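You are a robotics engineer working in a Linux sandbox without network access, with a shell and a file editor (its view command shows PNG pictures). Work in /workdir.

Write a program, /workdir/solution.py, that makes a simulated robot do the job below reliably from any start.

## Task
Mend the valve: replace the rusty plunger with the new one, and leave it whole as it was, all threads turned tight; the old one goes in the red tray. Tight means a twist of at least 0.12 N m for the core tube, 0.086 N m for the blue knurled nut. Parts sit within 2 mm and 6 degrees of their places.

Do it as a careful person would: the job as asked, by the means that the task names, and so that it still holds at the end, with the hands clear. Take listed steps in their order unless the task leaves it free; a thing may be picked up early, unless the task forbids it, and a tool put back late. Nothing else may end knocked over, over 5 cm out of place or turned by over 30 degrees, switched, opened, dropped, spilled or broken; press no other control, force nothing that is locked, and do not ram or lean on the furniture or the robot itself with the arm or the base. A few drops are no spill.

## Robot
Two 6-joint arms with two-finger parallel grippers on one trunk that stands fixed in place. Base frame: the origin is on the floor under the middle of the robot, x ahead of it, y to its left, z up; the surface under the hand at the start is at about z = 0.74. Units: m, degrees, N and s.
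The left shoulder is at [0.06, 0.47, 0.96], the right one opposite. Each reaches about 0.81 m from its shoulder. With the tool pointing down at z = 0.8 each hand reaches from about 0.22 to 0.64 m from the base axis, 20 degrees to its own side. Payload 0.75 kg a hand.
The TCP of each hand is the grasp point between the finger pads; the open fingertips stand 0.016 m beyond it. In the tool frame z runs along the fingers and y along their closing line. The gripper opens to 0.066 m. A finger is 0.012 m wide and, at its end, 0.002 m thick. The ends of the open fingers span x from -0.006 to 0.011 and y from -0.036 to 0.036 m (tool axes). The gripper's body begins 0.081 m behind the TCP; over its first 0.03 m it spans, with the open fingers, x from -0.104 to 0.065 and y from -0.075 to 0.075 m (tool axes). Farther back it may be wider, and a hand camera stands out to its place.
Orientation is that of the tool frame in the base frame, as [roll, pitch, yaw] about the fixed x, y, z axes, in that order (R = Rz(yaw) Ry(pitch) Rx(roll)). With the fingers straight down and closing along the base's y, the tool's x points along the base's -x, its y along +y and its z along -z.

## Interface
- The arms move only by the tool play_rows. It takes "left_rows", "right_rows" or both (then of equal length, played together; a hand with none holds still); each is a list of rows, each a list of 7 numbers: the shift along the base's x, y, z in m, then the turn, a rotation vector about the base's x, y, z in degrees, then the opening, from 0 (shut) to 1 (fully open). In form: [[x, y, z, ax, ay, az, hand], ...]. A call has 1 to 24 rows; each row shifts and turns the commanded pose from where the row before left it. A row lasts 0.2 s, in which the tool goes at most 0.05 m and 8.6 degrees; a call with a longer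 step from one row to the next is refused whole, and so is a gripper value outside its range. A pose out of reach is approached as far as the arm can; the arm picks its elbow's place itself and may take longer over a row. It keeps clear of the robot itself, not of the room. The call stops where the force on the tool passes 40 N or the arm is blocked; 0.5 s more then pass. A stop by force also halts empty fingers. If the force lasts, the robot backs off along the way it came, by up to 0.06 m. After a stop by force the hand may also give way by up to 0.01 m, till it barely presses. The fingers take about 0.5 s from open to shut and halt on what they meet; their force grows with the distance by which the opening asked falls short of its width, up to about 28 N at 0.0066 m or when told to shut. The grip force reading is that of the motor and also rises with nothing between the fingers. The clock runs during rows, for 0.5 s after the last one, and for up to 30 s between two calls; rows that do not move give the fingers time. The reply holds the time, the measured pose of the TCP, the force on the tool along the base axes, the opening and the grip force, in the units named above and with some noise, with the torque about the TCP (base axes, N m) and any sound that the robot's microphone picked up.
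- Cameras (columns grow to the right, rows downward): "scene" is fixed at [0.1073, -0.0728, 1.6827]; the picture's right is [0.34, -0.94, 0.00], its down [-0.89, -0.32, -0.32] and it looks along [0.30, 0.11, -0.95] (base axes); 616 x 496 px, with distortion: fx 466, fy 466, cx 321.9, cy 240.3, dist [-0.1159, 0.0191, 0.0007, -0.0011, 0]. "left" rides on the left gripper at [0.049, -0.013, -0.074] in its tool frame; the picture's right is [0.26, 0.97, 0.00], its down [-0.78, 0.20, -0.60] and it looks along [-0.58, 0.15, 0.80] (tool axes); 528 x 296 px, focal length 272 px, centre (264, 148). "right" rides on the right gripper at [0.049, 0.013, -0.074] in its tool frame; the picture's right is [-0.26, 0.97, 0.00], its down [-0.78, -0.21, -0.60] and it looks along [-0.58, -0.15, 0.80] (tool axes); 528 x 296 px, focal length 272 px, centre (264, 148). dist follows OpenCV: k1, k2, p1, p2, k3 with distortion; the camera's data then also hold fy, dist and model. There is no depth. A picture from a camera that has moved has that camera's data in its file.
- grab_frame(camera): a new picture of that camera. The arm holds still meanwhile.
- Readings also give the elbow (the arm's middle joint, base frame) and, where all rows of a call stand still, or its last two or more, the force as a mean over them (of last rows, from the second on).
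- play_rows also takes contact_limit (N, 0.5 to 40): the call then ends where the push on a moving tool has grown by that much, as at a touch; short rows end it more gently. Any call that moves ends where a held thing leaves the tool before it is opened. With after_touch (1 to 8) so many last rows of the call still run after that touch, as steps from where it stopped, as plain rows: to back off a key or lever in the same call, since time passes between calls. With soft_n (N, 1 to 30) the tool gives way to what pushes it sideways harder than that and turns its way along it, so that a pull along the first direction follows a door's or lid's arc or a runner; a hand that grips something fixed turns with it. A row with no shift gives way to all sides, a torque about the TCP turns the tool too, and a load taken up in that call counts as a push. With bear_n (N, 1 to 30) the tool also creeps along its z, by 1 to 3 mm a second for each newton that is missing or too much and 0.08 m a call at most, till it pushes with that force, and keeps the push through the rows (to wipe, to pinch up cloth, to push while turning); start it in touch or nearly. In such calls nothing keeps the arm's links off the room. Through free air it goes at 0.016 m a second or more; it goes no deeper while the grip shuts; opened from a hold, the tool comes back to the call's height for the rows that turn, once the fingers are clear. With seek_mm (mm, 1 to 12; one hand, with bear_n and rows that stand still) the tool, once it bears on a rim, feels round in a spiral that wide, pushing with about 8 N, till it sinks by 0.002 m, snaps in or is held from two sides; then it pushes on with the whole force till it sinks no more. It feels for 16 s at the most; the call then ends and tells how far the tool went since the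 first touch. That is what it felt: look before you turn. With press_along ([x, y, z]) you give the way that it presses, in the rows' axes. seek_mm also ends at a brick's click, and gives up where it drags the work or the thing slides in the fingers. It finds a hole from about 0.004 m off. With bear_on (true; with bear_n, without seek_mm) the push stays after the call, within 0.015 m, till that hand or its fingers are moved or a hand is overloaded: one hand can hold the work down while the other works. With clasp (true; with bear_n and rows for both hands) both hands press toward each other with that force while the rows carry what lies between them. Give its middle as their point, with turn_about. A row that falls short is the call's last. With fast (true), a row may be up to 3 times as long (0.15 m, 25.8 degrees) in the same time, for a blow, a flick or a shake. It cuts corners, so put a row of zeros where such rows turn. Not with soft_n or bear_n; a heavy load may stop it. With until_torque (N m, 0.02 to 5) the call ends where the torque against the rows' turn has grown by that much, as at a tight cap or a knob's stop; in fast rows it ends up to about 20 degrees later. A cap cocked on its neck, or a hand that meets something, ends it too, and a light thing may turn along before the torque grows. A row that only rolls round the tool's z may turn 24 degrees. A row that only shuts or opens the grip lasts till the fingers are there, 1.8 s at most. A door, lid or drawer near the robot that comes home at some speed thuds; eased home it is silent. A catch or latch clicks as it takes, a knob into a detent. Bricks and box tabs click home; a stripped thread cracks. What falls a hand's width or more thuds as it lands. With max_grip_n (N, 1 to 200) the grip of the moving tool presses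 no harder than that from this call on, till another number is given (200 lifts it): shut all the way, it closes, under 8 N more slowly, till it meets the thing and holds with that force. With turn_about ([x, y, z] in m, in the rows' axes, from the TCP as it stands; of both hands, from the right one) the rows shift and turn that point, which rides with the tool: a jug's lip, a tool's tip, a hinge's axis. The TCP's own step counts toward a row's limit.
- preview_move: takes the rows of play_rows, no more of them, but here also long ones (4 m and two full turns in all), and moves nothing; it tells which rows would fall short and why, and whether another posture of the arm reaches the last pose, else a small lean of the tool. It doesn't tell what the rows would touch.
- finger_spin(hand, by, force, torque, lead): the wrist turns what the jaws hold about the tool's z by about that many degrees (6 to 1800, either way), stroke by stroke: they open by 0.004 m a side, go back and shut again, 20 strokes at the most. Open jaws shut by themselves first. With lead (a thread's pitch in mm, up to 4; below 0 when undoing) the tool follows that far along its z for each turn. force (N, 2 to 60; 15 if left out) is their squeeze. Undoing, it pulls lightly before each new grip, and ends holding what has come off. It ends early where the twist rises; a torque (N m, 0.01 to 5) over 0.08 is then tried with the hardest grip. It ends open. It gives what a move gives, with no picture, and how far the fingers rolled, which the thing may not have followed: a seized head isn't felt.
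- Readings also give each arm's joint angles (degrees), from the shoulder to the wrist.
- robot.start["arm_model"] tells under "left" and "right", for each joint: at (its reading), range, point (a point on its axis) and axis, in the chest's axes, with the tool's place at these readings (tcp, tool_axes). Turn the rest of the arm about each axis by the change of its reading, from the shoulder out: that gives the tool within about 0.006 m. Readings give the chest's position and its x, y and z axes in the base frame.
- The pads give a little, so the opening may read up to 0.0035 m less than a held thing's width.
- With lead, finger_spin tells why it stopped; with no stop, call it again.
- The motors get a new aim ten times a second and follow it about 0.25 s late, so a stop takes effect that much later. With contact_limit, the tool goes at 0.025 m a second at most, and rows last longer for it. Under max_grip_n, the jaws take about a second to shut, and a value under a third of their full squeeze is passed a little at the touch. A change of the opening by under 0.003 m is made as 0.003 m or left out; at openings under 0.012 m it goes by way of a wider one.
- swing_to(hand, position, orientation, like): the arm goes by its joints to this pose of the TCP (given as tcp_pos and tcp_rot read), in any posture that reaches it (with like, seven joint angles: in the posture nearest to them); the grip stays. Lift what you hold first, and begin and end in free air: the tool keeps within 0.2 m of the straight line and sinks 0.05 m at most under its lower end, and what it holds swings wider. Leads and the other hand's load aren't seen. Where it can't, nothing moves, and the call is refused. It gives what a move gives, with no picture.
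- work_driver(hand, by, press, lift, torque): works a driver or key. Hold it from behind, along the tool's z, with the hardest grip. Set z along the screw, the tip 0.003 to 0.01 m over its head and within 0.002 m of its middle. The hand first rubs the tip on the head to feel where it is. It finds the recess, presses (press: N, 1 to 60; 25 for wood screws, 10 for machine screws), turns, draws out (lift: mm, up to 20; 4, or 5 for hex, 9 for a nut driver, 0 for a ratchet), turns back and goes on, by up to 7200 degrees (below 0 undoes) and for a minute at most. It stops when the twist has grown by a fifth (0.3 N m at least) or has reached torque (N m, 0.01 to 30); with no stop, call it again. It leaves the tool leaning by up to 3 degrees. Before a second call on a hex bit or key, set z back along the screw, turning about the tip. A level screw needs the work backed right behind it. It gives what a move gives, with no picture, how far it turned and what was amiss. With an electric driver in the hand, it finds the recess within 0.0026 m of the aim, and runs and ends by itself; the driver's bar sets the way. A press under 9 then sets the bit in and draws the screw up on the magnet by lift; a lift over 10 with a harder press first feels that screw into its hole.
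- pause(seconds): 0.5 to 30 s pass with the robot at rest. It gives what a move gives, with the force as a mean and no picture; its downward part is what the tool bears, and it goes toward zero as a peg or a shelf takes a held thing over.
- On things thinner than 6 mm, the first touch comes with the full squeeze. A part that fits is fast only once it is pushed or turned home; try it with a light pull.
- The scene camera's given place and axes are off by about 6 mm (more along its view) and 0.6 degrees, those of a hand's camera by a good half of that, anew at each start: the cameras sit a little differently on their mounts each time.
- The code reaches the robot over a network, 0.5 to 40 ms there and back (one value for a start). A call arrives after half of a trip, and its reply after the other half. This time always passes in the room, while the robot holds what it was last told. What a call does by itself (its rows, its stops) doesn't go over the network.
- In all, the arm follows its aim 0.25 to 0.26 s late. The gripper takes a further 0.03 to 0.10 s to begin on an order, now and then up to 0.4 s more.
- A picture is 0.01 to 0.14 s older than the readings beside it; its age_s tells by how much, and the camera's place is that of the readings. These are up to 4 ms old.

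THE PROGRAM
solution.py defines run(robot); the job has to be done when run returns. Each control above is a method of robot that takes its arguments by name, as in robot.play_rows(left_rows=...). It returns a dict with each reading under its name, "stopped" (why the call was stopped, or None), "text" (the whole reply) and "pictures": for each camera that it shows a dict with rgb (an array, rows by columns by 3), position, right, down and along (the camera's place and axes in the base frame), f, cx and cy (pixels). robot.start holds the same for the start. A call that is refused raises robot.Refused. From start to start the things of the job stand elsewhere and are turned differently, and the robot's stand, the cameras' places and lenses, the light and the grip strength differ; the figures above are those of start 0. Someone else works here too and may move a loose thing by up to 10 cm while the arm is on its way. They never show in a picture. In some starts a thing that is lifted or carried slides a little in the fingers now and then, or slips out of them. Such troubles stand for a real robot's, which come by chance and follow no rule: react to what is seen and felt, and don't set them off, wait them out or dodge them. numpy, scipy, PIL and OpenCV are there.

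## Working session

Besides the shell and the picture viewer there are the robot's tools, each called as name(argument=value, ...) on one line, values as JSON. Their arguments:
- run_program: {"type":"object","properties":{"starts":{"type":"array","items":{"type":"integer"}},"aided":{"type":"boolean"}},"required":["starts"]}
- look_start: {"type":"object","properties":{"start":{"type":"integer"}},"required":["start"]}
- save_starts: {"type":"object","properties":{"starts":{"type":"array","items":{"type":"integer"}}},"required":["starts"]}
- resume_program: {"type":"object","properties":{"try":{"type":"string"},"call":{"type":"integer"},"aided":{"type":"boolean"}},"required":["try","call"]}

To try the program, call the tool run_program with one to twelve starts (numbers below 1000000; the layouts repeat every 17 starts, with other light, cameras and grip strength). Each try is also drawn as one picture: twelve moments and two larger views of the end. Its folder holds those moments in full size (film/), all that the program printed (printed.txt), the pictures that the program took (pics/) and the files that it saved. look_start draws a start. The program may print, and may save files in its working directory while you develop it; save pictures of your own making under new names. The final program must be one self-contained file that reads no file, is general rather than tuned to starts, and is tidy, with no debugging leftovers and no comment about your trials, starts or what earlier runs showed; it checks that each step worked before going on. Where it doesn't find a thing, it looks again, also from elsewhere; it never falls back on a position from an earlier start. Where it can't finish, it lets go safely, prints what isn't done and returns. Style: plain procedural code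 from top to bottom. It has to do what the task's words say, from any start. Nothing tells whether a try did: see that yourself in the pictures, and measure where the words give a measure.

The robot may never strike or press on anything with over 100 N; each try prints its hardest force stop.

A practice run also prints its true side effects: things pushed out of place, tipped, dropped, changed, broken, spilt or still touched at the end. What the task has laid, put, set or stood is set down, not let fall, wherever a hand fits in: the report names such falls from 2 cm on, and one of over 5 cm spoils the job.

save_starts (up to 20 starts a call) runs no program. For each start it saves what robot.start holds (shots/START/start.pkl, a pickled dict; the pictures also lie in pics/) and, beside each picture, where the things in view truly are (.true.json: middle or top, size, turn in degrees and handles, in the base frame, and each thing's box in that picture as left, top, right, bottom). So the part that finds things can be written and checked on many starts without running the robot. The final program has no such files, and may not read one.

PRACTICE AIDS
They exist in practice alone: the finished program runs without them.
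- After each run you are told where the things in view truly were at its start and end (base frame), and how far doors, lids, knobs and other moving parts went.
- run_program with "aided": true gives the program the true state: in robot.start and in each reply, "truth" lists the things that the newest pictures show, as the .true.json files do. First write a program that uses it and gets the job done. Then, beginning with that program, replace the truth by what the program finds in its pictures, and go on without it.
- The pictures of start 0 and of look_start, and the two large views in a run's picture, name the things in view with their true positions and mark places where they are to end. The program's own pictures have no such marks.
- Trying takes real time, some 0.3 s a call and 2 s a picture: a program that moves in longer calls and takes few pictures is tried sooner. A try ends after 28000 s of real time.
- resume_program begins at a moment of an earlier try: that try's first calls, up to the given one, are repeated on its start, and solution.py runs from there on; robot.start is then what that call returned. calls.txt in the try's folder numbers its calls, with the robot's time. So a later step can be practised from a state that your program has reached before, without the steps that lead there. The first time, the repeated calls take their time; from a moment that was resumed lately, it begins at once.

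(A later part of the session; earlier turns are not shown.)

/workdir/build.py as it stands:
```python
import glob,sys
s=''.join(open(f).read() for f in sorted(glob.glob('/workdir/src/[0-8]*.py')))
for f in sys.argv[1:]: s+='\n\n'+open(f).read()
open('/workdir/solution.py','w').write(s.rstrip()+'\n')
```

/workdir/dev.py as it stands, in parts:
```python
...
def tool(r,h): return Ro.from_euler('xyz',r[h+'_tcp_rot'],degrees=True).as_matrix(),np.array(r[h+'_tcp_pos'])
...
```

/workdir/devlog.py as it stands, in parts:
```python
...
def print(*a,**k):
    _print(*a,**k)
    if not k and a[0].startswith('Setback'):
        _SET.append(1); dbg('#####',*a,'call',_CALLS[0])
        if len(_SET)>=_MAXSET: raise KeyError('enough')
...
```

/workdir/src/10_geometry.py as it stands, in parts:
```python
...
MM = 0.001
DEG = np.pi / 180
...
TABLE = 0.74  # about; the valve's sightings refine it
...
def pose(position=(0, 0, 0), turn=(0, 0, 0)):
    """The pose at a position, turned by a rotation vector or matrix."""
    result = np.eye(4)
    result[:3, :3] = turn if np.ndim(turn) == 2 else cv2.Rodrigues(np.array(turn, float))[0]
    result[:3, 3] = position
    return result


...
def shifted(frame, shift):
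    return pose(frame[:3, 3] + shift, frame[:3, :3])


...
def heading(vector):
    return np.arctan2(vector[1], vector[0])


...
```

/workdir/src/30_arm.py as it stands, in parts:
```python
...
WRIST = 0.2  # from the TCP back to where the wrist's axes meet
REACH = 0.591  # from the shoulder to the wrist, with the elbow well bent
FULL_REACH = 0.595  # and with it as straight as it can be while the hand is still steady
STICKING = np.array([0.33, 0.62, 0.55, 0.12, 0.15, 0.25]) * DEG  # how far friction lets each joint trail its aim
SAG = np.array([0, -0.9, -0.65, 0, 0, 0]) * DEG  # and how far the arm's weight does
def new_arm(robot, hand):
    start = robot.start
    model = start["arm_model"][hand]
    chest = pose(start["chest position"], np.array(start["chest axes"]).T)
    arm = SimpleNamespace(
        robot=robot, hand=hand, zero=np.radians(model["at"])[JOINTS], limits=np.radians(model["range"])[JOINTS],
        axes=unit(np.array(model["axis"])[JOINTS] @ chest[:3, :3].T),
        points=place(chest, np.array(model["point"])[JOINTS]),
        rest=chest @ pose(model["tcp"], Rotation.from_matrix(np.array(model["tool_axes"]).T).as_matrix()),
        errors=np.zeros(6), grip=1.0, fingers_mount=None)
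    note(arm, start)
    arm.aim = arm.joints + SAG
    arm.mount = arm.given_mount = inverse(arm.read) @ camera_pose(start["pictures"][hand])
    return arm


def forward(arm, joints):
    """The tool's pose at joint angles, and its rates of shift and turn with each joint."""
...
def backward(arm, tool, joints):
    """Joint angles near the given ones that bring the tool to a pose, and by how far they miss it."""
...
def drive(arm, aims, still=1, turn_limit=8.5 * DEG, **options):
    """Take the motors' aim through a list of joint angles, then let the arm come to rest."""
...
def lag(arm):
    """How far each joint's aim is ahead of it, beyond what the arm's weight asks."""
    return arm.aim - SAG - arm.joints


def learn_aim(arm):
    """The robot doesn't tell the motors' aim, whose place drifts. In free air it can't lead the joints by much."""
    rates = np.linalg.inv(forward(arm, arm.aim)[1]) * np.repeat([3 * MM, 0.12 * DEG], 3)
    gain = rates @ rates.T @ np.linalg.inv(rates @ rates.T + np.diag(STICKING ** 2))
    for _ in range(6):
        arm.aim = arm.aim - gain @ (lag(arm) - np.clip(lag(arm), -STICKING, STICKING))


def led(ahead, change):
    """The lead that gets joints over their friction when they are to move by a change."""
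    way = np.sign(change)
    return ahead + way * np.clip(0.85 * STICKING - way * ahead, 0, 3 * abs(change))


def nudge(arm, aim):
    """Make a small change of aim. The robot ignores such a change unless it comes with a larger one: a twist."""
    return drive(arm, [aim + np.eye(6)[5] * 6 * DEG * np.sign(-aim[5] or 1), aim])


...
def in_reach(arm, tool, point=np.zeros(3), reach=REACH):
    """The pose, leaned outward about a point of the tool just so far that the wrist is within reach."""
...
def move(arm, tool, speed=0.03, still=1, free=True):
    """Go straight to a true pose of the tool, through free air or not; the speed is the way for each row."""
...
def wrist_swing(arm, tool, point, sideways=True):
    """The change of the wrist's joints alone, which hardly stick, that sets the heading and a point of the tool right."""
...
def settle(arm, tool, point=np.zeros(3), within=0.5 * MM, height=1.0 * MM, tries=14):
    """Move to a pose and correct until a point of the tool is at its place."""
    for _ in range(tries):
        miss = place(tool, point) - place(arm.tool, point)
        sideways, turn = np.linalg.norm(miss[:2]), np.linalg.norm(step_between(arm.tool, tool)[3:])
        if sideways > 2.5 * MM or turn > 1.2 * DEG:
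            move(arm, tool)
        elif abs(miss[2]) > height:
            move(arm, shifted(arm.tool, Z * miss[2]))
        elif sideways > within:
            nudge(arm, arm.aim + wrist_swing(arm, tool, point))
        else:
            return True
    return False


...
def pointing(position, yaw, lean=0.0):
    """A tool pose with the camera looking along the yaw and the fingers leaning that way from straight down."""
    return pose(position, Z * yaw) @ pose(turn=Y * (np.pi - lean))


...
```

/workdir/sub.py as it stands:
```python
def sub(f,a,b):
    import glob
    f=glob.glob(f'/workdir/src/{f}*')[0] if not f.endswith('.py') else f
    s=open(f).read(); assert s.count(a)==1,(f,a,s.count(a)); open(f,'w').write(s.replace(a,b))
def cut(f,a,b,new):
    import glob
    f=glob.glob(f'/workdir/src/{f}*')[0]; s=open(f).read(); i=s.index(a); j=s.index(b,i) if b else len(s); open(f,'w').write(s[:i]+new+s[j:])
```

```bash
cd /workdir; cat > x8.py <<'E'
np.set_printoptions(suppress=True,precision=2,linewidth=200)
def run(robot):
    arm=new_arm(robot,'left')
    move(new_arm(robot, "right"), pointing([0.3, -0.33, TABLE + 0.32], 0))
    def at(p,w): return in_reach(arm,pointing(p,heading(np.array(p)-arm.points[1])+w),reach=FULL_REACH)
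    f=open('log.txt','w')
    p=[.3,-.065,.87]
    move(arm,at([.3,0,.95],0)); move(arm,at(p,0))
    def step(w,d,how=nudge):
        j=arm.joints.copy(); t=arm.tool.copy(); how(arm,arm.aim+np.array(d)*DEG)
        print(w,np.array(d),'went',(arm.joints-j)/DEG,'lag',lag(arm)/DEG,'dz %.1f'%((arm.tool-t)[2,3]*1e3),file=f,flush=True)
    for k in range(3): step('zero',[0,0,0,0,0,0])
    for k in range(8): step('q2',[0,-.2,0,0,0,0])
    for k in range(12): step('q2',[0,.2,0,0,0,0])
    for k in range(8): step('q4',[0,0,.3,0,0,0])
    for k in range(12): step('q4',[0,0,-.3,0,0,0])
    for k in range(4): step('q5',[0,0,0,0,.3,0])
    for k in range(4): step('q5',[0,0,0,0,-.3,0])
    for k in range(6): step('q2 plain',[0,-.3,0,0,0,0],lambda a,x:drive(a,[x]))
    for k in range(3): step('zero',[0,0,0,0,0,0])
E
python build.py x8.py
```

```text
(no output)
```

run_program(starts=[9], aided=true)

```text
start 9: the program ran to its end; ended at 75 s after 63 calls; force stops 0; side effects: none; picture: runs/042_start9/film.png
truly, at the start (base frame, m): new plunger middle [0.358, 0.055, 0.763], turned -42.0 degrees; black coil middle [0.425, 0.001, 0.834], turned -90.0 degrees; core tube middle [0.425, 0.005, 0.83], turned -90.0 degrees; blue knurled nut middle [0.425, 0.005, 0.86], turned -90.0 degrees; reject tray top [0.508, -0.123, 0.744], turned 121.0 degrees; plunger holder middle [0.395, -0.185, 0.75], turned -90.0 degrees; red tray middle [0.508, -0.123, 0.752], turned 121.0 degrees; red lead middle [0.333, -0.461, 0.745]; blue lead middle [0.363, -0.473, 0.746]
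truly, at the end (base frame, m): new plunger middle [0.358, 0.055, 0.763], turned -42.0 degrees; black coil middle [0.425, 0.001, 0.834], turned -90.0 degrees; core tube middle [0.425, 0.005, 0.83], turned -90.0 degrees; blue knurled nut middle [0.425, 0.005, 0.86], turned -90.0 degrees; reject tray top [0.508, -0.123, 0.744], turned 121.0 degrees; plunger holder middle [0.395, -0.185, 0.75], turned -90.0 degrees; red tray middle [0.508, -0.123, 0.752], turned 121.0 degrees; red lead middle [0.333, -0.461, 0.745]; blue lead middle [0.363, -0.473, 0.746]; blue plug middle [0.386, -0.523, 0.747], turned -90.0 degrees; red plug middle [0.386, -0.569, 0.747], turned -90.0 degrees; valve leaflet middle [0.739, -0.074, 0.873], turned -83.0 degrees
```

```bash
cd /workdir; cat runs/042_start9/log.txt | sed 's/  */ /g'
```

```text
zero [0 0 0 0 0 0] went [-0. 0.51 -0.96 -0.1 0.35 0.1 ] lag [ 0.22 -0.31 0.39 0.2 -0.25 -0.27] dz -0.2
zero [0 0 0 0 0 0] went [ 0.02 0.01 -0.01 -0. 0.01 0.22] lag [ 0.2 -0.31 0.41 0.2 -0.26 -0.49] dz 0.0
zero [0 0 0 0 0 0] went [-0. -0. 0. 0. -0. -0.1] lag [ 0.2 -0.31 0.4 0.2 -0.26 -0.39] dz 0.0
q2 [ 0. -0.2 0. 0. 0. 0. ] went [-0. 0.16 -0.85 -0. 0.59 -0.01] lag [ 0.21 -0.67 1.25 0.2 -0.84 -0.38] dz 2.8
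q2 [ 0. -0.2 0. 0. 0. 0. ] went [-0.01 0.03 -0.21 -0. 0.08 0.19] lag [ 0.22 -0.9 1.46 0.2 -0.93 -0.57] dz 0.8
q2 [ 0. -0.2 0. 0. 0. 0. ] went [ 0.03 0.03 -0.03 0. -0.11 -0.17] lag [ 0.19 -1.14 1.49 0.2 -0.82 -0.4 ] dz -0.2
q2 [ 0. -0.2 0. 0. 0. 0. ] went [ 0.01 0.02 0.99 0. -0.71 0.11] lag [ 0.18 -1.36 0.5 0.2 -0.11 -0.51] dz -5.4
q2 [ 0. -0.2 0. 0. 0. 0. ] went [ 0. -0.12 -0.27 -0.1 0.2 0. ] lag [ 0.18 -1.43 0.77 0.3 -0.3 -0.51] dz 2.7
q2 [ 0. -0.2 0. 0. 0. 0. ] went [ 0. -0.07 0.13 0.2 -0.15 -0.3 ] lag [ 0.18 -1.56 0.64 0.1 -0.15 -0.21] dz 0.1
q2 [ 0. -0.2 0. 0. 0. 0. ] went [ 0.02 0.01 -0.07 -0.2 0.16 0.02] lag [ 0.16 -1.77 0.71 0.3 -0.31 -0.24] dz 0.3
q2 [ 0. -0.2 0. 0. 0. 0. ] went [ 0.02 -0.7 0.9 0.2 -0.79 0.22] lag [ 0.14 -1.26 -0.19 0.1 0.48 -0.45] dz 2.5
q2 [0. 0.2 0. 0. 0. 0. ] went [-0.02 0.21 -1.75 -0.1 1.54 -0.03] lag [ 0.16 -1.27 1.56 0.2 -1.06 -0.42] dz 7.0
q2 [0. 0.2 0. 0. 0. 0. ] went [ 0.01 -0.09 0.51 -0. -0.32 0.21] lag [ 0.15 -0.99 1.06 0.2 -0.74 -0.64] dz -1.8
q2 [0. 0.2 0. 0. 0. 0. ] went [ 0.01 -0.08 0.73 0.01 -0.55 -0.39] lag [ 0.14 -0.7 0.32 0.2 -0.18 -0.25] dz -3.0
q2 [0. 0.2 0. 0. 0. 0. ] went [ 0.01 0.15 0.16 -0. -0.4 0.11] lag [ 0.13 -0.65 0.17 0.2 0.22 -0.36] dz -2.3
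q2 [0. 0.2 0. 0. 0. 0. ] went [-0.01 -0.13 -0.17 0. 0.5 -0.01] lag [ 0.14 -0.32 0.34 0.2 -0.28 -0.35] dz 2.2
q2 [0. 0.2 0. 0. 0. 0. ] went [ 0.04 0.11 -0.2 -0.01 -0.11 0.34] lag [ 0.1 -0.24 0.54 0.2 -0.17 -0.69] dz -0.1
q2 [0. 0.2 0. 0. 0. 0. ] went [-0.02 0.17 0.09 0.01 -0.06 -0.32] lag [ 0.12 -0.2 0.44 0.2 -0.11 -0.37] dz -2.2
q2 [0. 0.2 0. 0. 0. 0. ] went [ 0.02 0.2 -0.03 0. 0.03 0.02] lag [ 0.1 -0.21 0.48 0.2 -0.14 -0.39] dz -1.9
q2 [0. 0.2 0. 0. 0. 0. ] went [-0.03 0.44 -0.03 0.1 -0.12 -0.03] lag [ 0.13 -0.45 0.5 0.1 -0.02 -0.36] dz -4.4
q2 [0. 0.2 0. 0. 0. 0. ] went [ 0.02 0.43 -0.55 -0.1 0.52 0.12] lag [ 0.12 -0.68 1.05 0.2 -0.54 -0.47] dz -1.5
q2 [0. 0.2 0. 0. 0. 0. ] went [ 0.02 0.07 0.8 -0. -0.77 -0.08] lag [ 0.1 -0.55 0.25 0.2 0.23 -0.4 ] dz -4.9
q2 [0. 0.2 0. 0. 0. 0. ] went [ 0.02 -0.01 0.02 -0.1 0.19 0.22] lag [ 0.07 -0.34 0.23 0.29 0.03 -0.62] dz -0.0
q4 [0. 0. 0.3 0. 0. 0. ] went [-0.03 0.11 -0.13 0.1 0.11 -0.13] lag [ 0.1 -0.45 0.66 0.2 -0.08 -0.49] dz -0.5
q4 [0. 0. 0.3 0. 0. 0. ] went [ 0. 0.16 0.64 0.1 -0.29 -0.2 ] lag [ 0.1 -0.61 0.32 0.1 0.22 -0.29] dz -4.9
q4 [0. 0. 0.3 0. 0. 0. ] went [0.02 0.11 0.3 0. 0.1 0.02] lag [ 0.07 -0.71 0.33 0.1 0.12 -0.32] dz -2.6
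q4 [0. 0. 0.3 0. 0. 0. ] went [-0. 0.06 -0.44 -0.09 0.58 0.2 ] lag [ 0.07 -0.77 1.06 0.19 -0.46 -0.51] dz 1.7
q4 [0. 0. 0.3 0. 0. 0. ] went [-0.02 -0.1 0.77 0.09 -0.37 -0.22] lag [ 0.09 -0.67 0.59 0.1 -0.08 -0.3 ] dz -3.0
q4 [0. 0. 0.3 0. 0. 0. ] went [ 0.02 0.08 -0.16 0. 0.27 0.12] lag [ 0.07 -0.76 1.05 0.09 -0.36 -0.42] dz 0.0
q4 [0. 0. 0.3 0. 0. 0. ] went [ 0.02 0.08 0.37 -0.1 -0.15 -0.08] lag [ 0.05 -0.83 0.98 0.19 -0.21 -0.34] dz -2.7
q4 [0. 0. 0.3 0. 0. 0. ] went [-0.04 -0.11 0.85 0. 0.06 0.06] lag [ 0.09 -0.73 0.42 0.19 -0.26 -0.4 ] dz -3.2
q4 [ 0. 0. -0.3 0. 0. 0. ] went [ 0.01 0. -0.93 -0.11 0.32 -0.09] lag [ 0.07 -0.73 1.05 0.3 -0.59 -0.31] dz 4.7
q4 [ 0. 0. -0.3 0. 0. 0. ] went [-0.03 0.19 -0.1 0. -0.18 0.07] lag [ 0.1 -0.92 0.85 0.29 -0.4 -0.39] dz -1.4
q4 [ 0. 0. -0.3 0. 0. 0. ] went [ 0.01 -0.03 0.01 0.19 -0.18 -0.19] lag [ 0.09 -0.89 0.55 0.1 -0.22 -0.19] dz 0.2
q4 [ 0. 0. -0.3 0. 0. 0. ] went [-0.01 -0.06 -1.09 0. 0.25 0.09] lag [ 0.1 -0.83 1.34 0.1 -0.47 -0.29] dz 6.2
q4 [ 0. 0. -0.3 0. 0. 0. ] went [-0. -0.03 0.08 -0.1 -0.05 0. ] lag [ 0.1 -0.8 0.96 0.2 -0.42 -0.29] dz -0.1
q4 [ 0. 0. -0.3 0. 0. 0. ] went [ 0.02 0.11 -0.19 -0.1 0.18 0.12] lag [ 0.09 -0.91 0.85 0.29 -0.61 -0.4 ] dz -0.1
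q4 [ 0. 0. -0.3 0. 0. 0. ] went [-0. -0.06 -0.17 0.09 -0.48 -0.3 ] lag [ 0.09 -0.85 0.72 0.2 -0.13 -0.1 ] dz 1.4
q4 [ 0. 0. -0.3 0. 0. 0. ] went [-0. 0.07 -0.14 -0.09 -0.03 0.4 ] lag [ 0.09 -0.92 0.55 0.29 -0.1 -0.5 ] dz 0.0
q4 [ 0. 0. -0.3 0. 0. 0. ] went [ 0.02 -0.15 -0.24 0.2 0.19 -0.29] lag [ 0.07 -0.77 0.49 0.1 -0.29 -0.22] dz 2.8
q4 [ 0. 0. -0.3 0. 0. 0. ] went [-0. 0.06 -0.72 0. -0.13 0.2 ] lag [ 0.07 -0.83 0.92 0.1 -0.16 -0.42] dz 3.2
q4 [ 0. 0. -0.3 0. 0. 0. ] went [-0. 0.17 -0.45 -0.1 0.48 -0.1 ] lag [ 0.08 -1. 1.06 0.2 -0.63 -0.31] dz 0.6
q4 [ 0. 0. -0.3 0. 0. 0. ] went [-0.02 -0.08 0.43 -0. -0.54 0.18] lag [ 0.09 -0.91 0.34 0.2 -0.09 -0.5 ] dz -1.4
q5 [0. 0. 0. 0. 0.3 0. ] went [ 0.02 0.02 -0.79 -0. 0.57 -0.08] lag [ 0.07 -0.94 1.13 0.2 -0.36 -0.42] dz 3.9
q5 [0. 0. 0. 0. 0.3 0. ] went [ 0.01 -0.05 0.61 0. 0.14 0.11] lag [ 0.07 -0.89 0.52 0.2 -0.19 -0.52] dz -2.7
q5 [0. 0. 0. 0. 0.3 0. ] went [-0.01 -0.2 0.72 -0.1 -0.32 -0.21] lag [ 0.08 -0.69 -0.2 0.3 0.43 -0.31] dz -1.7
q5 [0. 0. 0. 0. 0.3 0. ] went [ 0.01 0.07 -0.85 0. 0.88 0.31] lag [ 0.07 -0.76 0.64 0.29 -0.15 -0.62] dz 3.7
q5 [ 0. 0. 0. 0. -0.3 0. ] went [-0.01 0.08 0.64 -0. -0.92 -0.1 ] lag [ 0.07 -0.84 0.01 0.3 0.47 -0.52] dz -4.2
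q5 [ 0. 0. 0. 0. -0.3 0. ] went [ 0.02 -0.1 -0.76 0.2 0.66 -0.28] lag [ 0.05 -0.75 0.77 0.1 -0.49 -0.23] dz 5.0
q5 [ 0. 0. 0. 0. -0.3 0. ] went [-0.02 0.03 -0.01 -0.1 -0.42 0.28] lag [ 0.07 -0.78 0.78 0.2 -0.37 -0.52] dz -0.3
q5 [ 0. 0. 0. 0. -0.3 0. ] went [-0.04 0.07 -0.35 0. 0.08 -0.24] lag [ 0.11 -0.85 1.13 0.2 -0.75 -0.28] dz 1.1
q2 plain [ 0. -0.3 0. 0. 0. 0. ] went [ 0.04 -0.22 0.47 0.1 -0.45 -0.26] lag [ 0.07 -0.93 0.66 0.1 -0.29 -0.02] dz -0.2
q2 plain [ 0. -0.3 0. 0. 0. 0. ] went [-0.03 0.18 0.2 -0.2 -0.38 -0.02] lag [ 0.09 -1.41 0.46 0.3 0.09 -0. ] dz -2.9
q2 plain [ 0. -0.3 0. 0. 0. 0. ] went [ 0.04 0.11 -0.36 -0. 0.54 0.04] lag [ 0.05 -1.83 0.82 0.3 -0.46 -0.04] dz 0.7
q2 plain [ 0. -0.3 0. 0. 0. 0. ] went [ 0.01 -0.25 0.05 0. -0.2 0.01] lag [ 0.05 -1.88 0.77 0.3 -0.25 -0.05] dz 2.3
q2 plain [ 0. -0.3 0. 0. 0. 0. ] went [-0.03 -0.54 0.39 0.1 -0.25 -0.03] lag [ 0.07 -1.64 0.38 0.19 -0.01 -0.02] dz 3.5
q2 plain [ 0. -0.3 0. 0. 0. 0. ] went [-0.02 -0.53 0.42 0. -0.3 -0.01] lag [ 0.09 -1.41 -0.04 0.19 0.29 -0. ] dz 3.2
zero [0 0 0 0 0 0] went [ 0.01 0.16 -1.16 0.09 0.89 0.3 ] lag [ 0.08 -1.57 1.11 0.1 -0.6 -0.3 ] dz 4.4
zero [0 0 0 0 0 0] went [-0.02 -0.08 0.19 0. -0.11 -0.02] lag [ 0.1 -1.49 0.92 0.1 -0.49 -0.29] dz -0.2
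zero [0 0 0 0 0 0] went [ 0.05 -0.26 0.37 -0.2 -0.32 0.05] lag [ 0.06 -1.24 0.54 0.3 -0.17 -0.34] dz 0.7
```

```bash
cd /workdir; cat > x8.py <<'E'
np.set_printoptions(suppress=True,precision=1,linewidth=200)
def run(robot):
    arm=new_arm(robot,'left')
    move(new_arm(robot, "right"), pointing([0.3, -0.33, TABLE + 0.32], 0))
    def at(p,w,r): return in_reach(arm,pointing(p,heading(np.array(p)-arm.points[1])+w),reach=r)
    f=open('log.txt','w')
    p=[.3,-.065,.87]
    move(arm,at([.3,0,.95],0,.595))
    E6=np.eye(6)[5]*DEG
    def test(w,aims,still=1,n=8):
        J=[];Zs=[]
        for k in range(n):
            drive(arm,[arm.aim+(-1 if arm.aim[5]>0 else 1)*a*E6 for a in aims],still); J.append(arm.joints[2]/DEG); Zs.append(arm.tool[2,3]*1e3)
        print(w,'q4',np.array(J),'z',np.array(Zs),file=f,flush=True)
    for r in (.595,.587,.578):
        move(arm,at(p,0,r)); print(r,file=f)
        test('still',[0],1,4)
        test('6',[6,0])
        test('2',[2,0])
        test('slow',[2,4,6,4,2,0])
        test('long still',[6,0],5)
E
python build.py x8.py
```

```text
(no output)
```

run_program(starts=[9], aided=true)

```text
start 9: the program ran to its end; ended at 169 s after 113 calls; force stops 0; side effects: none; picture: runs/043_start9/film.png
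truly, at the start (base frame, m): new plunger middle [0.358, 0.055, 0.763], turned -42.0 degrees; black coil middle [0.425, 0.001, 0.834], turned -90.0 degrees; core tube middle [0.425, 0.005, 0.83], turned -90.0 degrees; blue knurled nut middle [0.425, 0.005, 0.86], turned -90.0 degrees; reject tray top [0.508, -0.123, 0.744], turned 121.0 degrees; plunger holder middle [0.395, -0.185, 0.75], turned -90.0 degrees; red tray middle [0.508, -0.123, 0.752], turned 121.0 degrees; red lead middle [0.333, -0.461, 0.745]; blue lead middle [0.363, -0.473, 0.746]
truly, at the end (base frame, m): new plunger middle [0.358, 0.055, 0.763], turned -42.0 degrees; black coil middle [0.425, 0.001, 0.834], turned -90.0 degrees; core tube middle [0.425, 0.005, 0.83], turned -90.0 degrees; blue knurled nut middle [0.425, 0.005, 0.86], turned -90.0 degrees; reject tray top [0.508, -0.123, 0.744], turned 121.0 degrees; plunger holder middle [0.395, -0.185, 0.75], turned -90.0 degrees; red tray middle [0.508, -0.123, 0.752], turned 121.0 degrees; red lead middle [0.333, -0.461, 0.745]; blue lead middle [0.363, -0.473, 0.746]; blue plug middle [0.386, -0.523, 0.747], turned -90.0 degrees; red plug middle [0.386, -0.569, 0.747], turned -90.0 degrees; valve leaflet middle [0.739, -0.074, 0.873], turned -83.0 degrees
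```

```bash
cd /workdir; cat runs/043_start9/log.txt | sed 's/  */ /g'
```

```text
0.595
still q4 [34. 34. 33.9 33.8] z [867.3 867.3 867.3 867.2]
6 q4 [33.2 33. 33.2 33.5 33.6 32.5 32.4 32.8] z [867.1 867.1 867. 865.4 864.5 867. 867. 864.4]
2 q4 [33.1 32.9 33. 32.9 32.6 33.2 33. 32.7] z [864.6 864.7 864.8 864.4 865.4 864.4 864.4 865.3]
slow q4 [33.4 33.1 33.3 32.9 33.1 33. 33. 33.1] z [863.2 863.7 864.3 863.6 864.4 864.8 864.3 863.6]
long still q4 [32.9 33.1 33. 32.9 33.3 33.3 32.8 32.8] z [864.8 862. 864.3 864.6 862.7 863.6 864.1 864.3]
0.587
still q4 [40. 40. 40. 40.] z [858.7 858.8 859. 859.1]
6 q4 [40.1 40. 40.2 40. 40.3 40.3 39.6 39.4] z [859.5 859.8 860.1 860.3 859.6 859.9 863.6 863.8]
2 q4 [39.9 40.2 40.1 40.5 40.4 40.4 40.2 40.3] z [862.9 860.2 860.4 860.7 860.9 861.1 861.4 861.6]
slow q4 [40.5 40.4 40.5 40.6 39.9 40.5 40.3 40.3] z [860.6 861. 861.5 861.9 865.1 862.1 864.2 864.4]
long still q4 [40.1 40.4 40.4 40.2 39.5 39.5 39.9 40.4] z [864.6 864.7 864.7 865.5 868.9 867.6 867.9 864.8]
0.578
still q4 [46.9 46.9 46.9 47. ] z [863.6 863.8 863.9 864. ]
6 q4 [46.9 47. 47.1 47.1 47. 47.1 47.7 47.5] z [864.2 864.4 864.8 865. 865.2 865.4 864.1 864.4]
2 q4 [47.5 47.5 47.5 47.6 47.5 47.3 47.4 47.5] z [864.5 864.7 865.1 865.3 865.6 866.9 867.2 867. ]
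slow q4 [47.3 47.6 47.5 47.3 47.2 47.1 46.7 47.1] z [867.4 867.2 866.8 868.5 868.7 869.1 871.9 870.1]
long still q4 [47.3 47.3 47.4 47.4 47.5 47.5 47.5 47.6] z [869.8 870.2 869.6 869.7 869.7 869.6 869.7 869.7]
```

```bash
cd /workdir; cat > e.py <<'E'
from sub import *
sub('30','''    arm.aim = arm.joints + SAG
    arm.mount =''','''    sagged = forward(arm, arm.joints + SAG)[0]
    square = Rotation.from_euler("xyz", np.round(np.array(start[hand + "_tcp_rot"]) / 5) * 5, degrees=True)
    arm.aim = backward(arm, pose(sagged[:3, 3], square.as_matrix()), arm.joints)[0]
    arm.mount =''')
sub('30','''            arm.aim = arm.joints + SAG
''','''            arm.aim = arm.joints
''')
cut('30','def learn_aim','def led','''def learn_aim(arm):
    """The robot doesn't tell the motors' aim, whose place drifts. In free air it can't lead the joints by much."""
    rates = np.linalg.inv(forward(arm, arm.aim)[1]) * np.repeat([3 * MM, 0.04 * DEG], 3)
    most = STICKING + np.array([0, 0, 0, 0.35, 0.15, 0.3]) * DEG  # the hand's own weight turns the wrist a little
    gain = rates @ rates.T @ np.linalg.inv(rates @ rates.T + np.diag(most ** 2))
    for _ in range(6):
        arm.aim = arm.aim - gain @ (lag(arm) - np.clip(lag(arm), -most, most))


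''')
sub('30','''        if sideways > 2.5 * MM or turn > 1.2 * DEG:
            move(arm, tool)
        elif abs(miss[2]) > height:
            move(arm, shifted(arm.tool, Z * miss[2]))
''','''        if sideways > 4 * MM or turn > 1.5 * DEG:
            move(arm, tool)
        elif abs(miss[2]) > height:
            change = np.eye(6)[1] * miss[2] / forward(arm, arm.joints)[1][2, 1]  # the shoulder alone
            nudge(arm, arm.joints + SAG + led(lag(arm), change) + change + wrist_swing(arm, tool, point))
            learn_aim(arm)
''')
sub('30','FULL_REACH = 0.595','FULL_REACH = 0.591')
sub('30','REACH = 0.591  # from','REACH = 0.587  # from')
E
python e.py; python build.py x7.py
```

```text
(no output)
```

run_program(starts=[9,26], aided=true)

```text
start 9: the program ran to its end; ended at 155 s after 76 calls; force stops 0; side effects: none; picture: runs/044_start9/film.png
truly, at the start (base frame, m): new plunger middle [0.358, 0.055, 0.763], turned -42.0 degrees; black coil middle [0.425, 0.001, 0.834], turned -90.0 degrees; core tube middle [0.425, 0.005, 0.83], turned -90.0 degrees; blue knurled nut middle [0.425, 0.005, 0.86], turned -90.0 degrees; reject tray top [0.508, -0.123, 0.744], turned 121.0 degrees; plunger holder middle [0.395, -0.185, 0.75], turned -90.0 degrees; red tray middle [0.508, -0.123, 0.752], turned 121.0 degrees; red lead middle [0.333, -0.461, 0.745]; blue lead middle [0.363, -0.473, 0.746]
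truly, at the end (base frame, m): new plunger middle [0.358, 0.055, 0.763], turned -42.0 degrees; black coil middle [0.425, 0.001, 0.834], turned -90.0 degrees; core tube middle [0.425, 0.005, 0.83], turned -90.0 degrees; blue knurled nut middle [0.425, 0.005, 0.86], turned -90.0 degrees; reject tray top [0.508, -0.123, 0.744], turned 121.0 degrees; red lead middle [0.333, -0.461, 0.745]; blue lead middle [0.363, -0.473, 0.746]; red tray middle [0.508, -0.123, 0.752], turned 121.0 degrees; plunger holder middle [0.395, -0.185, 0.75], turned -90.0 degrees; blue plug middle [0.386, -0.523, 0.747], turned -90.0 degrees; red plug middle [0.386, -0.569, 0.747], turned -90.0 degrees; valve leaflet middle [0.739, -0.074, 0.873], turned -83.0 degrees
] q4 41.4 belief [ 0.01 -0.71 -2.99  0.05  1.42 -0.29] off [ 1.45 -2.49 -1.38 -0.03 -0.   -0.01] [3.9, -10.5, -1.3]
roll 2          [299.2 -62.1 869.6] q4 39.5 belief [ 0.01 -0.87 -1.08 -0.03 -0.31 -0.16] off [ 1.45 -2.49 -1.38  0.03  0.01 -0.01] [0.0, -0.3, -0.7]
move 8          [378.6 152.2 949.1] q4 83.5 belief [-0.2  -1.26 -0.62  0.06 -0.09  0.37] off [ 1.45 -2.49 -1.38 -0.03 -0.02 -0.01] [1.1, -1.7, -1.7]
move 1          [380.5 150.2 949.4] q4 83.5 belief [-0.04 -0.65 -1.2  -0.03  0.28  0.62] off [ 1.76 -1.05 -2.14 -0.03 -0.01 -0.01] [0.3, -0.1, 0.2]
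up2 1           [381.2 149.6 951.6] q4 82.9 belief [-0.03 -1.1  -0.9  -0.03  0.15  0.43] off [ 1.76 -1.05 -2.14 -0.03 -0.01 -0.01] [0.4, -1.4, -1.1]
up2 1           [381.1 149.7 954.8] q4 82.5 belief [-0.03 -1.36 -0.9  -0.03 -0.18  0.43] off [ 1.76 -1.05 -2.14 -0.03 -0.01 -0.01] [-0.4, 1.0, -3.1]
up2 1           [381.1 149.1 958.5] q4 81.8 belief [-0.04 -1.52 -0.7  -0.13 -0.3   0.34] off [ 1.75 -1.04 -1.87 -0.03 -0.01 -0.01] [-0.4, 0.4, -1.8]
move 2          [299.6 299.9 955.3] q4 120.6 belief [-0.28 -0.67 -0.23 -0.24 -0.3   0.16] off [ 1.61 -0.95 -0.69 -0.03 -0.02 -0.01] [3.0, -3.0, 0.8]
move 1          [299.3 301.2 950. ] q4 121.2 belief [-0.22 -0.24 -0.43 -0.13  0.22 -0.04] off [ 0.2   0.05 -0.16 -0.03 -0.02 -0.01] [-1.4, 0.1, -0.6]
up2 1           [301.  300.9 953.1] q4 120.5 belief [-0.07 -0.91 -0.67  0.19 -0.02 -0.61] off [-0.41 -0.82 -0.17 -0.03 -0.02 -0.01] [-0.5, 0.6, -2.0]
up2 1           [301.6 299.5 958.4] q4 120.0 belief [-0.02 -0.91 -0.91 -0.13  0.18 -0.14] off [-0.41 -0.82 -0.17 -0.03 -0.02 -0.01] [-0.6, -0.1, -2.9]
up2 1           [302.7 299.1 963.7] q4 119.6 belief [-0.03 -0.87 -0.94 -0.02  0.24 -0.4 ] off [-0.41 -0.82 -0.17 -0.03 -0.02 -0.01] [-0.6, 0.5, -2.5]
move 2          [402.1 199.5 849.7] q4 97.0 belief [ 0.33 -0.55 -0.89 -0.01  0.12  0.05] off [ 0.14 -0.14 -0.17 -0.03 -0.02 -0.  ] [-4.0, 3.8, 1.3]
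move 1          [401.  199.3 849.7] q4 97.0 belief [ 0.3  -1.16 -0.1   0.01  0.21  0.35] off [ 0.52 -0.44 -0.27 -0.03 -0.02 -0.  ] [2.3, -2.1, 0.2]
up2 1           [399.6 199.9 849.7] q4 97.0 belief [ 0.19 -1.53 -0.63 -0.09  0.12  0.59] off [ 1.24 -0.07 -0.59 -0.03 -0.02 -0.01] [0.8, 0.0, -1.6]
up2 1           [400.2 200.  852.3] q4 97.0 belief [ 0.2  -1.34 -1.04  0.02  0.3   0.05] off [ 1.16 -0.   -1.16 -0.03 -0.02 -0.01] [1.7, 0.0, -2.7]
up2 1           [400.7 198.9 856.9] q4 96.5 belief [ 0.09 -1.35 -0.67 -0.09 -0.23  0.59] off [ 1.57  0.51 -1.16 -0.03 -0.02 -0.01] [-0.9, 1.1, -2.2]

start 26: the program ran to its end; ended at 170 s after 88 calls; force stops 0; side effects: none; picture: runs/044_start26/film.png
truly, at the start (base frame, m): new plunger middle [0.358, 0.055, 0.763], turned -42.0 degrees; black coil middle [0.425, 0.001, 0.834], turned -90.0 degrees; core tube middle [0.425, 0.005, 0.83], turned -90.0 degrees; blue knurled nut middle [0.425, 0.005, 0.86], turned -90.0 degrees; reject tray top [0.508, -0.123, 0.744], turned 121.0 degrees; plunger holder middle [0.395, -0.185, 0.75], turned -90.0 degrees; red tray middle [0.508, -0.123, 0.752], turned 121.0 degrees; red lead middle [0.333, -0.461, 0.745]; blue lead middle [0.363, -0.473, 0.746]
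truly, at the end (base frame, m): new plunger middle [0.358, 0.055, 0.763], turned -42.0 degrees; black coil middle [0.425, 0.001, 0.834], turned -90.0 degrees; blue knurled nut middle [0.425, 0.005, 0.86], turned -90.0 degrees; reject tray top [0.508, -0.123, 0.744], turned 121.0 degrees; red lead middle [0.333, -0.461, 0.745]; blue lead middle [0.363, -0.473, 0.746]; red tray middle [0.508, -0.123, 0.752], turned 121.0 degrees; plunger holder middle [0.395, -0.185, 0.75], turned -90.0 degrees; blue plug middle [0.386, -0.523, 0.747], turned -90.0 degrees; red plug middle [0.386, -0.569, 0.747], turned -90.0 degrees; valve leaflet middle [0.74, -0.074, 0.873], turned -83.0 degrees
] q4 40.1 belief [ 0.02 -0.72 -1.69 -0.28 -0.17  0.16] off [-0.22 -2.06 -0.16 -0.03  0.01 -0.03] [-2.7, 4.9, -0.9]
roll 3          [298.5 -61.  870.2] q4 40.1 belief [-0.   -0.62 -1.72  0.28  0.19 -0.21] off [-0.22 -2.06 -0.16  0.04 -0.   -0.03] [-0.5, 0.0, -0.8]
move 8          [379.8 152.1 950.4] q4 83.0 belief [-0.37 -1.45 -0.22 -0.21 -0.3   0.71] off [ 1.52 -0.27  0.64 -0.04  0.   -0.04] [3.2, -4.2, -0.3]
move 1          [380.2 150.6 950.2] q4 83.1 belief [ 0.11 -1.21 -0.34 -0.2  -0.3   0.65] off [ 2.76  0.97  0.66 -0.04  0.01 -0.04] [3.6, -4.2, 1.3]
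up2 1           [379.1 151.2 952.7] q4 82.7 belief [-0.04 -1.46 -1.03 -0.19 -0.3   0.6 ] off [ 3.33  1.56  1.12 -0.04  0.01 -0.04] [0.2, 1.0, -2.7]
up2 1           [378.2 151.4 954.5] q4 82.4 belief [-0.06 -1.52 -1.07 -0.29 -0.17  0.4 ] off [ 3.34  1.55  1.1  -0.04  0.01 -0.04] [0.0, 0.4, -2.6]
up2 1           [378.2 151.1 957.5] q4 81.9 belief [-0.1  -1.52 -0.92 -0.29 -0.07  0.56] off [ 3.43  1.63  1.1  -0.04  0.01 -0.04] [2.6, -1.5, -1.2]
move 2          [296.9 299.1 954.9] q4 120.6 belief [-0.33 -0.82 -0.4  -0.2  -0.3   0.35] off [ 1.65 -0.29  3.5  -0.04  0.   -0.05] [3.3, -2.5, 0.1]
move 1          [298.8 300.  950.7] q4 121.1 belief [-0.33 -0.24 -0.43 -0.12  0.19 -0.04] off [ 0.    0.86  4.12 -0.04 -0.   -0.05] [0.1, -0.3, 2.5]
up2 1           [299.6 300.6 951.3] q4 120.8 belief [-0.08 -0.99 -1.1  -0.22  0.26  0.27] off [ 0.    0.86  4.12 -0.04 -0.   -0.05] [-0.2, 0.2, -2.9]
up2 1           [300.2 300.5 954.5] q4 120.6 belief [-0.09 -1.12 -1.06 -0.11  0.3  -0.19] off [ 0.08  0.8   3.47 -0.04 -0.   -0.05] [0.0, -0.5, -1.8]
up2 1           [300.6 300.6 958.5] q4 120.3 belief [-0.1  -1.07 -1.07 -0.    0.3  -0.34] off [ 0.09  0.79  3.42 -0.04 -0.   -0.05] [1.6, -0.1, -2.6]
move 2          [402.4 199.5 847.8] q4 97.0 belief [ 0.33 -0.65 -0.87 -0.22  0.3   0.22] off [ 0.55  1.79  2.2  -0.04  0.   -0.05] [-3.9, 3.2, -0.1]
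move 1          [398.8 200.8 847.6] q4 97.1 belief [ 0.15 -1.55 -0.73 -0.32 -0.04  0.63] off [ 2.23  2.48  1.35 -0.04  0.   -0.05] [0.2, -0.2, -2.9]
up2 1           [398.  200.4 850.2] q4 97.0 belief [-0.   -1.49 -1.03 -0.21 -0.06 -0.17] off [ 2.23  2.48  1.35 -0.04  0.   -0.05] [0.9, -0.1, -2.5]
up2 1           [398.5 199.8 853.7] q4 96.5 belief [-0.07 -1.46 -0.82 -0.1  -0.19 -0.39] off [ 2.23  2.48  1.35 -0.04  0.   -0.05] [2.4, -1.5, -2.6]
up2 1           [399.  198.7 857.2] q4 96.0 belief [-0.13 -1.5  -0.73 -0.1  -0.23 -0.55] off [ 2.19  2.43  1.35 -0.04  0.   -0.05] [-0.2, -0.3, -2.7]
```

```bash
cd /workdir; for r in 9 26; do sed -n '14,39p' runs/044_start$r/printed.txt | cut -c1-140| sed 's/  */ /g'; done
```

```text
move 12 [379. 149.8 950.9] q4 82.7 belief [-0.33 -1.53 -0.31 -0.11 -0.3 -0.27] off [ 2.32 -1.63 -0.16 0.01 0.01 -0.01] [4.8, -5.
move 2 [299.7 150.3 871.7] q4 104.9 belief [ 0.21 -1.33 -0.33 0.04 -0.3 0.13] off [ 2.39 -1.74 0.76 0.01 0.01 -0.01] [3.0, -3
move 2 [295.9 0.2 867.8] q4 66.1 belief [-0.05 -0.61 -1.21 -0.04 0.08 -0.15] off [ 1.93 -0.81 1.2 0.01 0.01 -0.01] [-2.5, 6.
move 1 [299.2 -58.1 917.2] q4 38.5 belief [ 0.25 -0.64 -1.2 -0.01 0.17 -0.16] off [ 1.14 0.96 1.07 0.01 0.01 -0.01] [-4.6, 9.
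move 1 [299.6 -67.1 867.7] q4 36.1 belief [ 0.16 -1.02 -0.38 0.12 -0.19 0.02] off [ 1.14 0.96 1.07 0.01 0.01 -0.01] [-4.6, 10
settle True 7 [299.6 -65. 870.7] q4 37.7 belief [-0.22 -1.31 -1.65 0.02 0.29 -0.03] off [ 1.84 -2.69 -1.98 0.02 0.01 -0.01] [2.9, -9.
roll 4 [300.8 -64.9 879.3] q4 37.0 belief [-0.19 -0.78 -1.04 0.24 -0.46 0.44] off [ 1.84 -2.69 -1.98 0.02 -0.01 -0. ] [-2.6, 7.
letgo 2 [300.3 -62.2 875.2] q4 37.9 belief [ 0.01 -0.84 -1.53 0.15 0.13 0.11] off [ 1.84 -2.69 -1.98 0.02 -0.01 -0. ] [2.3, -3.
roll 2 [300.4 -63. 875.3] q4 38.0 belief [ 0.01 -0.79 -1.62 0.11 0.35 -0.39] off [ 1.84 -2.69 -1.98 -0.02 -0. -0.01] [2.1, -3.
roll 3 [299.5 -63.1 875.6] q4 37.9 belief [-0.01 -0.84 -1.46 -0.06 0.2 -0.29] off [ 1.84 -2.69 -1.98 0.02 0.01 -0.01] [2.6, -5.
settle True 3 [300.1 -64.8 869.5] q4 38.0 belief [-0.02 -0.27 -1.17 0.1 0.25 -0.33] off [ 1.53 -2. -0.75 0.02 0.01 -0.01] [0.0, -0.
roll 4 [300.1 -62.8 867.4] q4 38.4 belief [-0.01 -0.27 -1.57 0.28 0.15 0.23] off [ 1.53 -2. -0.75 0.03 -0.01 -0.01] [-2.4, 5.
letgo 2 [300.5 -62.3 866.7] q4 38.7 belief [-0.02 -0.83 -0.93 0.22 0.18 0.26] off [ 1.53 -2. -0.75 0.03 -0.01 -0.01] [1.6, -3.
roll 3 [299. -60.4 858.2] q4 40.3 belief [-0. -0.82 -2.56 0.02 1.24 -0.2 ] off [ 1.53 -2. -0.75 -0.03 -0. -0.01] [1.6, -4.
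roll 2 [299. -60.7 864.3] q4 39.2 belief [-0. -0.76 -1.5 -0.01 0.19 -0.49] off [ 1.53 -2. -0.75 0.02 0.01 -0.01] [-1.0, 1.
settle True 8 [300.2 -65.3 870.6] q4 36.5 belief [-0. -1.48 -1.07 0.04 -0.21 -0.45] off [ 1.25 -2.04 -0.23 0.03 0.01 -0.01] [-2.2, 4.
roll 4 [301.1 -65.9 870.8] q4 37.3 belief [ 0.01 -1.04 -1.89 0.14 0.72 0.39] off [ 1.25 -2.04 -0.23 0.03 -0.01 -0. ] [2.0, -3.
letgo 2 [301.7 -65.7 869.6] q4 37.5 belief [-0.04 -0.92 -0.83 0.3 0.22 0.33] off [ 1.25 -2.04 -0.23 0.03 -0.01 -0. ] [2.1, -4.
roll 3 [299.8 -63.9 860.3] q4 39.5 belief [-0.02 -0.81 -2.82 -0.03 1.57 -0.21] off [ 1.25 -2.04 -0.23 -0.03 -0. -0.01] [5.3, -11
roll 2 [299.9 -64.1 867.8] q4 37.8 belief [-0.01 -0.92 -1.18 -0.04 -0.04 -0.19] off [ 1.25 -2.04 -0.23 0.03 0.01 -0.01] [-0.8, 0.
settle True 2 [300.3 -65.1 869.2] q4 37.7 belief [ 0.01 -1.65 -1.29 0.16 -0.33 -0.08] off [ 1.45 -2.49 -1.38 0.03 0.01 -0.01] [1.1, -1.
roll 4 [300.4 -64.5 871.6] q4 39.1 belief [-0.02 -0.74 -2.6 0.31 0.53 0.23] off [ 1.45 -2.49 -1.38 0.03 -0.01 -0. ] [-1.5, 2.
letgo 2 [300.2 -62.6 868.7] q4 39.5 belief [ 0.04 -0.94 -1.12 0.06 0. 0.44] off [ 1.45 -2.49 -1.38 0.03 -0.01 -0. ] [1.7, -3.
roll 3 [299.1 -61.2 861.2] q4 41.4 belief [ 0.01 -0.71 -2.99 0.05 1.42 -0.29] off [ 1.45 -2.49 -1.38 -0.03 -0. -0.01] [3.9, -10
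roll 2 [299.2 -62.1 869.6] q4 39.5 belief [ 0.01 -0.87 -1.08 -0.03 -0.31 -0.16] off [ 1.45 -2.49 -1.38 0.03 0.01 -0.01] [0.0, -0.
move 8 [378.6 152.2 949.1] q4 83.5 belief [-0.2 -1.26 -0.62 0.06 -0.09 0.37] off [ 1.45 -2.49 -1.38 -0.03 -0.02 -0.01] [1.1, -1.
move 13 [379.9 148.2 948.5] q4 82.4 belief [-0.33 -1.57 -0.36 0.48 -0.31 -0.13] off [ 0.1 -2.66 1.58 0.02 0. -0.03] [3.8, -5.
move 2 [299.7 151.3 870.1] q4 105.4 belief [ 0.31 -1.21 -0.73 0.36 0.16 -0.02] off [ 0.1 -2.66 1.58 0.02 -0. -0.03] [3.2, -3
move 2 [296. -0.2 870.3] q4 66.5 belief [-0.12 -0.27 -1.17 0.43 0.3 0.32] off [-0.78 -0.92 1.21 0.02 -0.01 -0.03] [-3.1, 6.
move 1 [300.3 -61.1 920. ] q4 34.3 belief [ 0.23 -1.1 -0.28 0.52 -0.3 0.27] off [-0.47 -1.68 4.9 0.02 -0.01 -0.03] [-4.1, 9.
move 1 [300.6 -64.6 866.7] q4 37.1 belief [ 0.33 -0.65 -0.27 0.43 -0.12 0.03] off [-0.04 -1.49 4.9 0.02 -0.01 -0.03] [0.3, -0.
settle True 15 [299.9 -65.4 870.2] q4 39.1 belief [ 0.11 -1.52 -1.2 0.25 0.25 -0.09] off [-0.17 -1.34 -0.29 0.03 -0.01 -0.02] [2.1, -3.
roll 4 [299.7 -64.9 869.8] q4 40.3 belief [ 0.08 -0.93 -2.43 0.35 1.16 0.58] off [-0.17 -1.34 -0.29 0.02 -0.02 -0.02] [4.9, -11
letgo 2 [300.6 -63.7 866.3] q4 40.9 belief [ 0. -0.94 -1.23 0.37 0.46 0.46] off [-0.17 -1.34 -0.29 0.02 -0.02 -0.02] [4.0, -8.
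roll 3 [297.7 -62.3 866. ] q4 40.8 belief [ 0.01 -1. -1.16 -0.24 -0.32 0.06] off [-0.17 -1.34 -0.29 -0.02 0.01 -0.03] [-3.1, 5.
roll 2 [299.8 -62.2 867.3] q4 40.7 belief [-0.01 -0.93 -1.05 0.37 -0.23 -0.11] off [-0.17 -1.34 -0.29 0.03 -0.01 -0.02] [-0.3, 0.
settle True 4 [299.8 -64.8 870.9] q4 36.5 belief [-0.33 -0.79 -0.37 0.35 -0.64 -0.05] off [-0.77 -0.96 0.38 0.03 -0.01 -0.03] [-4.5, 9.
roll 4 [301.7 -62.9 863. ] q4 37.5 belief [-0.07 -1.07 -1.32 0.3 0.24 0.6 ] off [-0.77 -0.96 0.38 0.02 -0.02 -0.02] [-2.5, 5.
letgo 2 [302.5 -62.4 861.9] q4 37.8 belief [-0.01 -0.85 -0.96 0.3 0.28 0.56] off [-0.77 -0.96 0.38 0.02 -0.02 -0.03] [1.5, -2.
roll 2 [301. -62.9 864.1] q4 37.5 belief [ 0.01 -0.8 -0.64 -0.21 -0.15 -0.07] off [-0.77 -0.96 0.38 -0.02 0.01 -0.03] [-0.5, 0.
roll 3 [302.8 -62.9 863.5] q4 36.9 belief [ 0.02 -1.12 -0.13 0.23 -0.32 -0.29] off [-0.77 -0.96 0.38 0.03 -0.01 -0.03] [1.9, -4.
settle True 2 [300. -64.9 869.5] q4 37.7 belief [-0. -1.46 -1.2 0.36 -0.09 -0.36] off [-0.46 -1.59 -0.97 0.03 -0.01 -0.03] [-1.1, -0
roll 4 [300.2 -66.1 869.1] q4 38.1 belief [ 0. -1.26 -1.67 0.24 0.65 0.54] off [-0.46 -1.59 -0.97 0.02 -0.03 -0.02] [4.2, -9.
letgo 2 [300.6 -65.7 868.7] q4 38.3 belief [-0.02 -0.86 -0.8 0.21 0.09 0.36] off [-0.46 -1.59 -0.97 0.02 -0.03 -0.02] [2.9, -5.
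roll 3 [297.8 -63.7 864. ] q4 39.3 belief [ 0.04 -0.79 -1.82 -0.44 0.3 0.21] off [-0.46 -1.59 -0.97 -0.03 0.01 -0.03] [-0.4, -1
roll 2 [300.6 -64.1 868.5] q4 38.3 belief [ 0.01 -0.88 -0.79 0.33 -0.33 -0.5 ] off [-0.46 -1.59 -0.97 0.03 -0.01 -0.03] [-0.4, -0
settle True 14 [300.3 -65.1 869.8] q4 37.9 belief [-0.02 -1.58 -1.01 0.45 -0.04 -0.27] off [-0.22 -2.06 -0.16 0.04 -0. -0.03] [1.8, -3.
roll 4 [298.9 -64.1 873.1] q4 39.0 belief [-0.02 -0.67 -2.13 0.21 0.33 0.52] off [-0.22 -2.06 -0.16 0.03 -0.03 -0.02] [-3.0, 5.
letgo 2 [299.8 -61.2 866.2] q4 40.3 belief [ 0.02 -0.93 -1.9 0.52 0.73 0.28] off [-0.22 -2.06 -0.16 0.03 -0.03 -0.02] [4.0, -9.
roll 2 [296.4 -60.6 869.4] q4 40.1 belief [ 0.02 -0.72 -1.69 -0.28 -0.17 0.16] off [-0.22 -2.06 -0.16 -0.03 0.01 -0.03] [-2.7, 4.
roll 3 [298.5 -61. 870.2] q4 40.1 belief [-0. -0.62 -1.72 0.28 0.19 -0.21] off [-0.22 -2.06 -0.16 0.04 -0. -0.03] [-0.5, 0.
move 8 [379.8 152.1 950.4] q4 83.0 belief [-0.37 -1.45 -0.22 -0.21 -0.3 0.71] off [ 1.52 -0.27 0.64 -0.04 0. -0.04] [3.2, -4.
```

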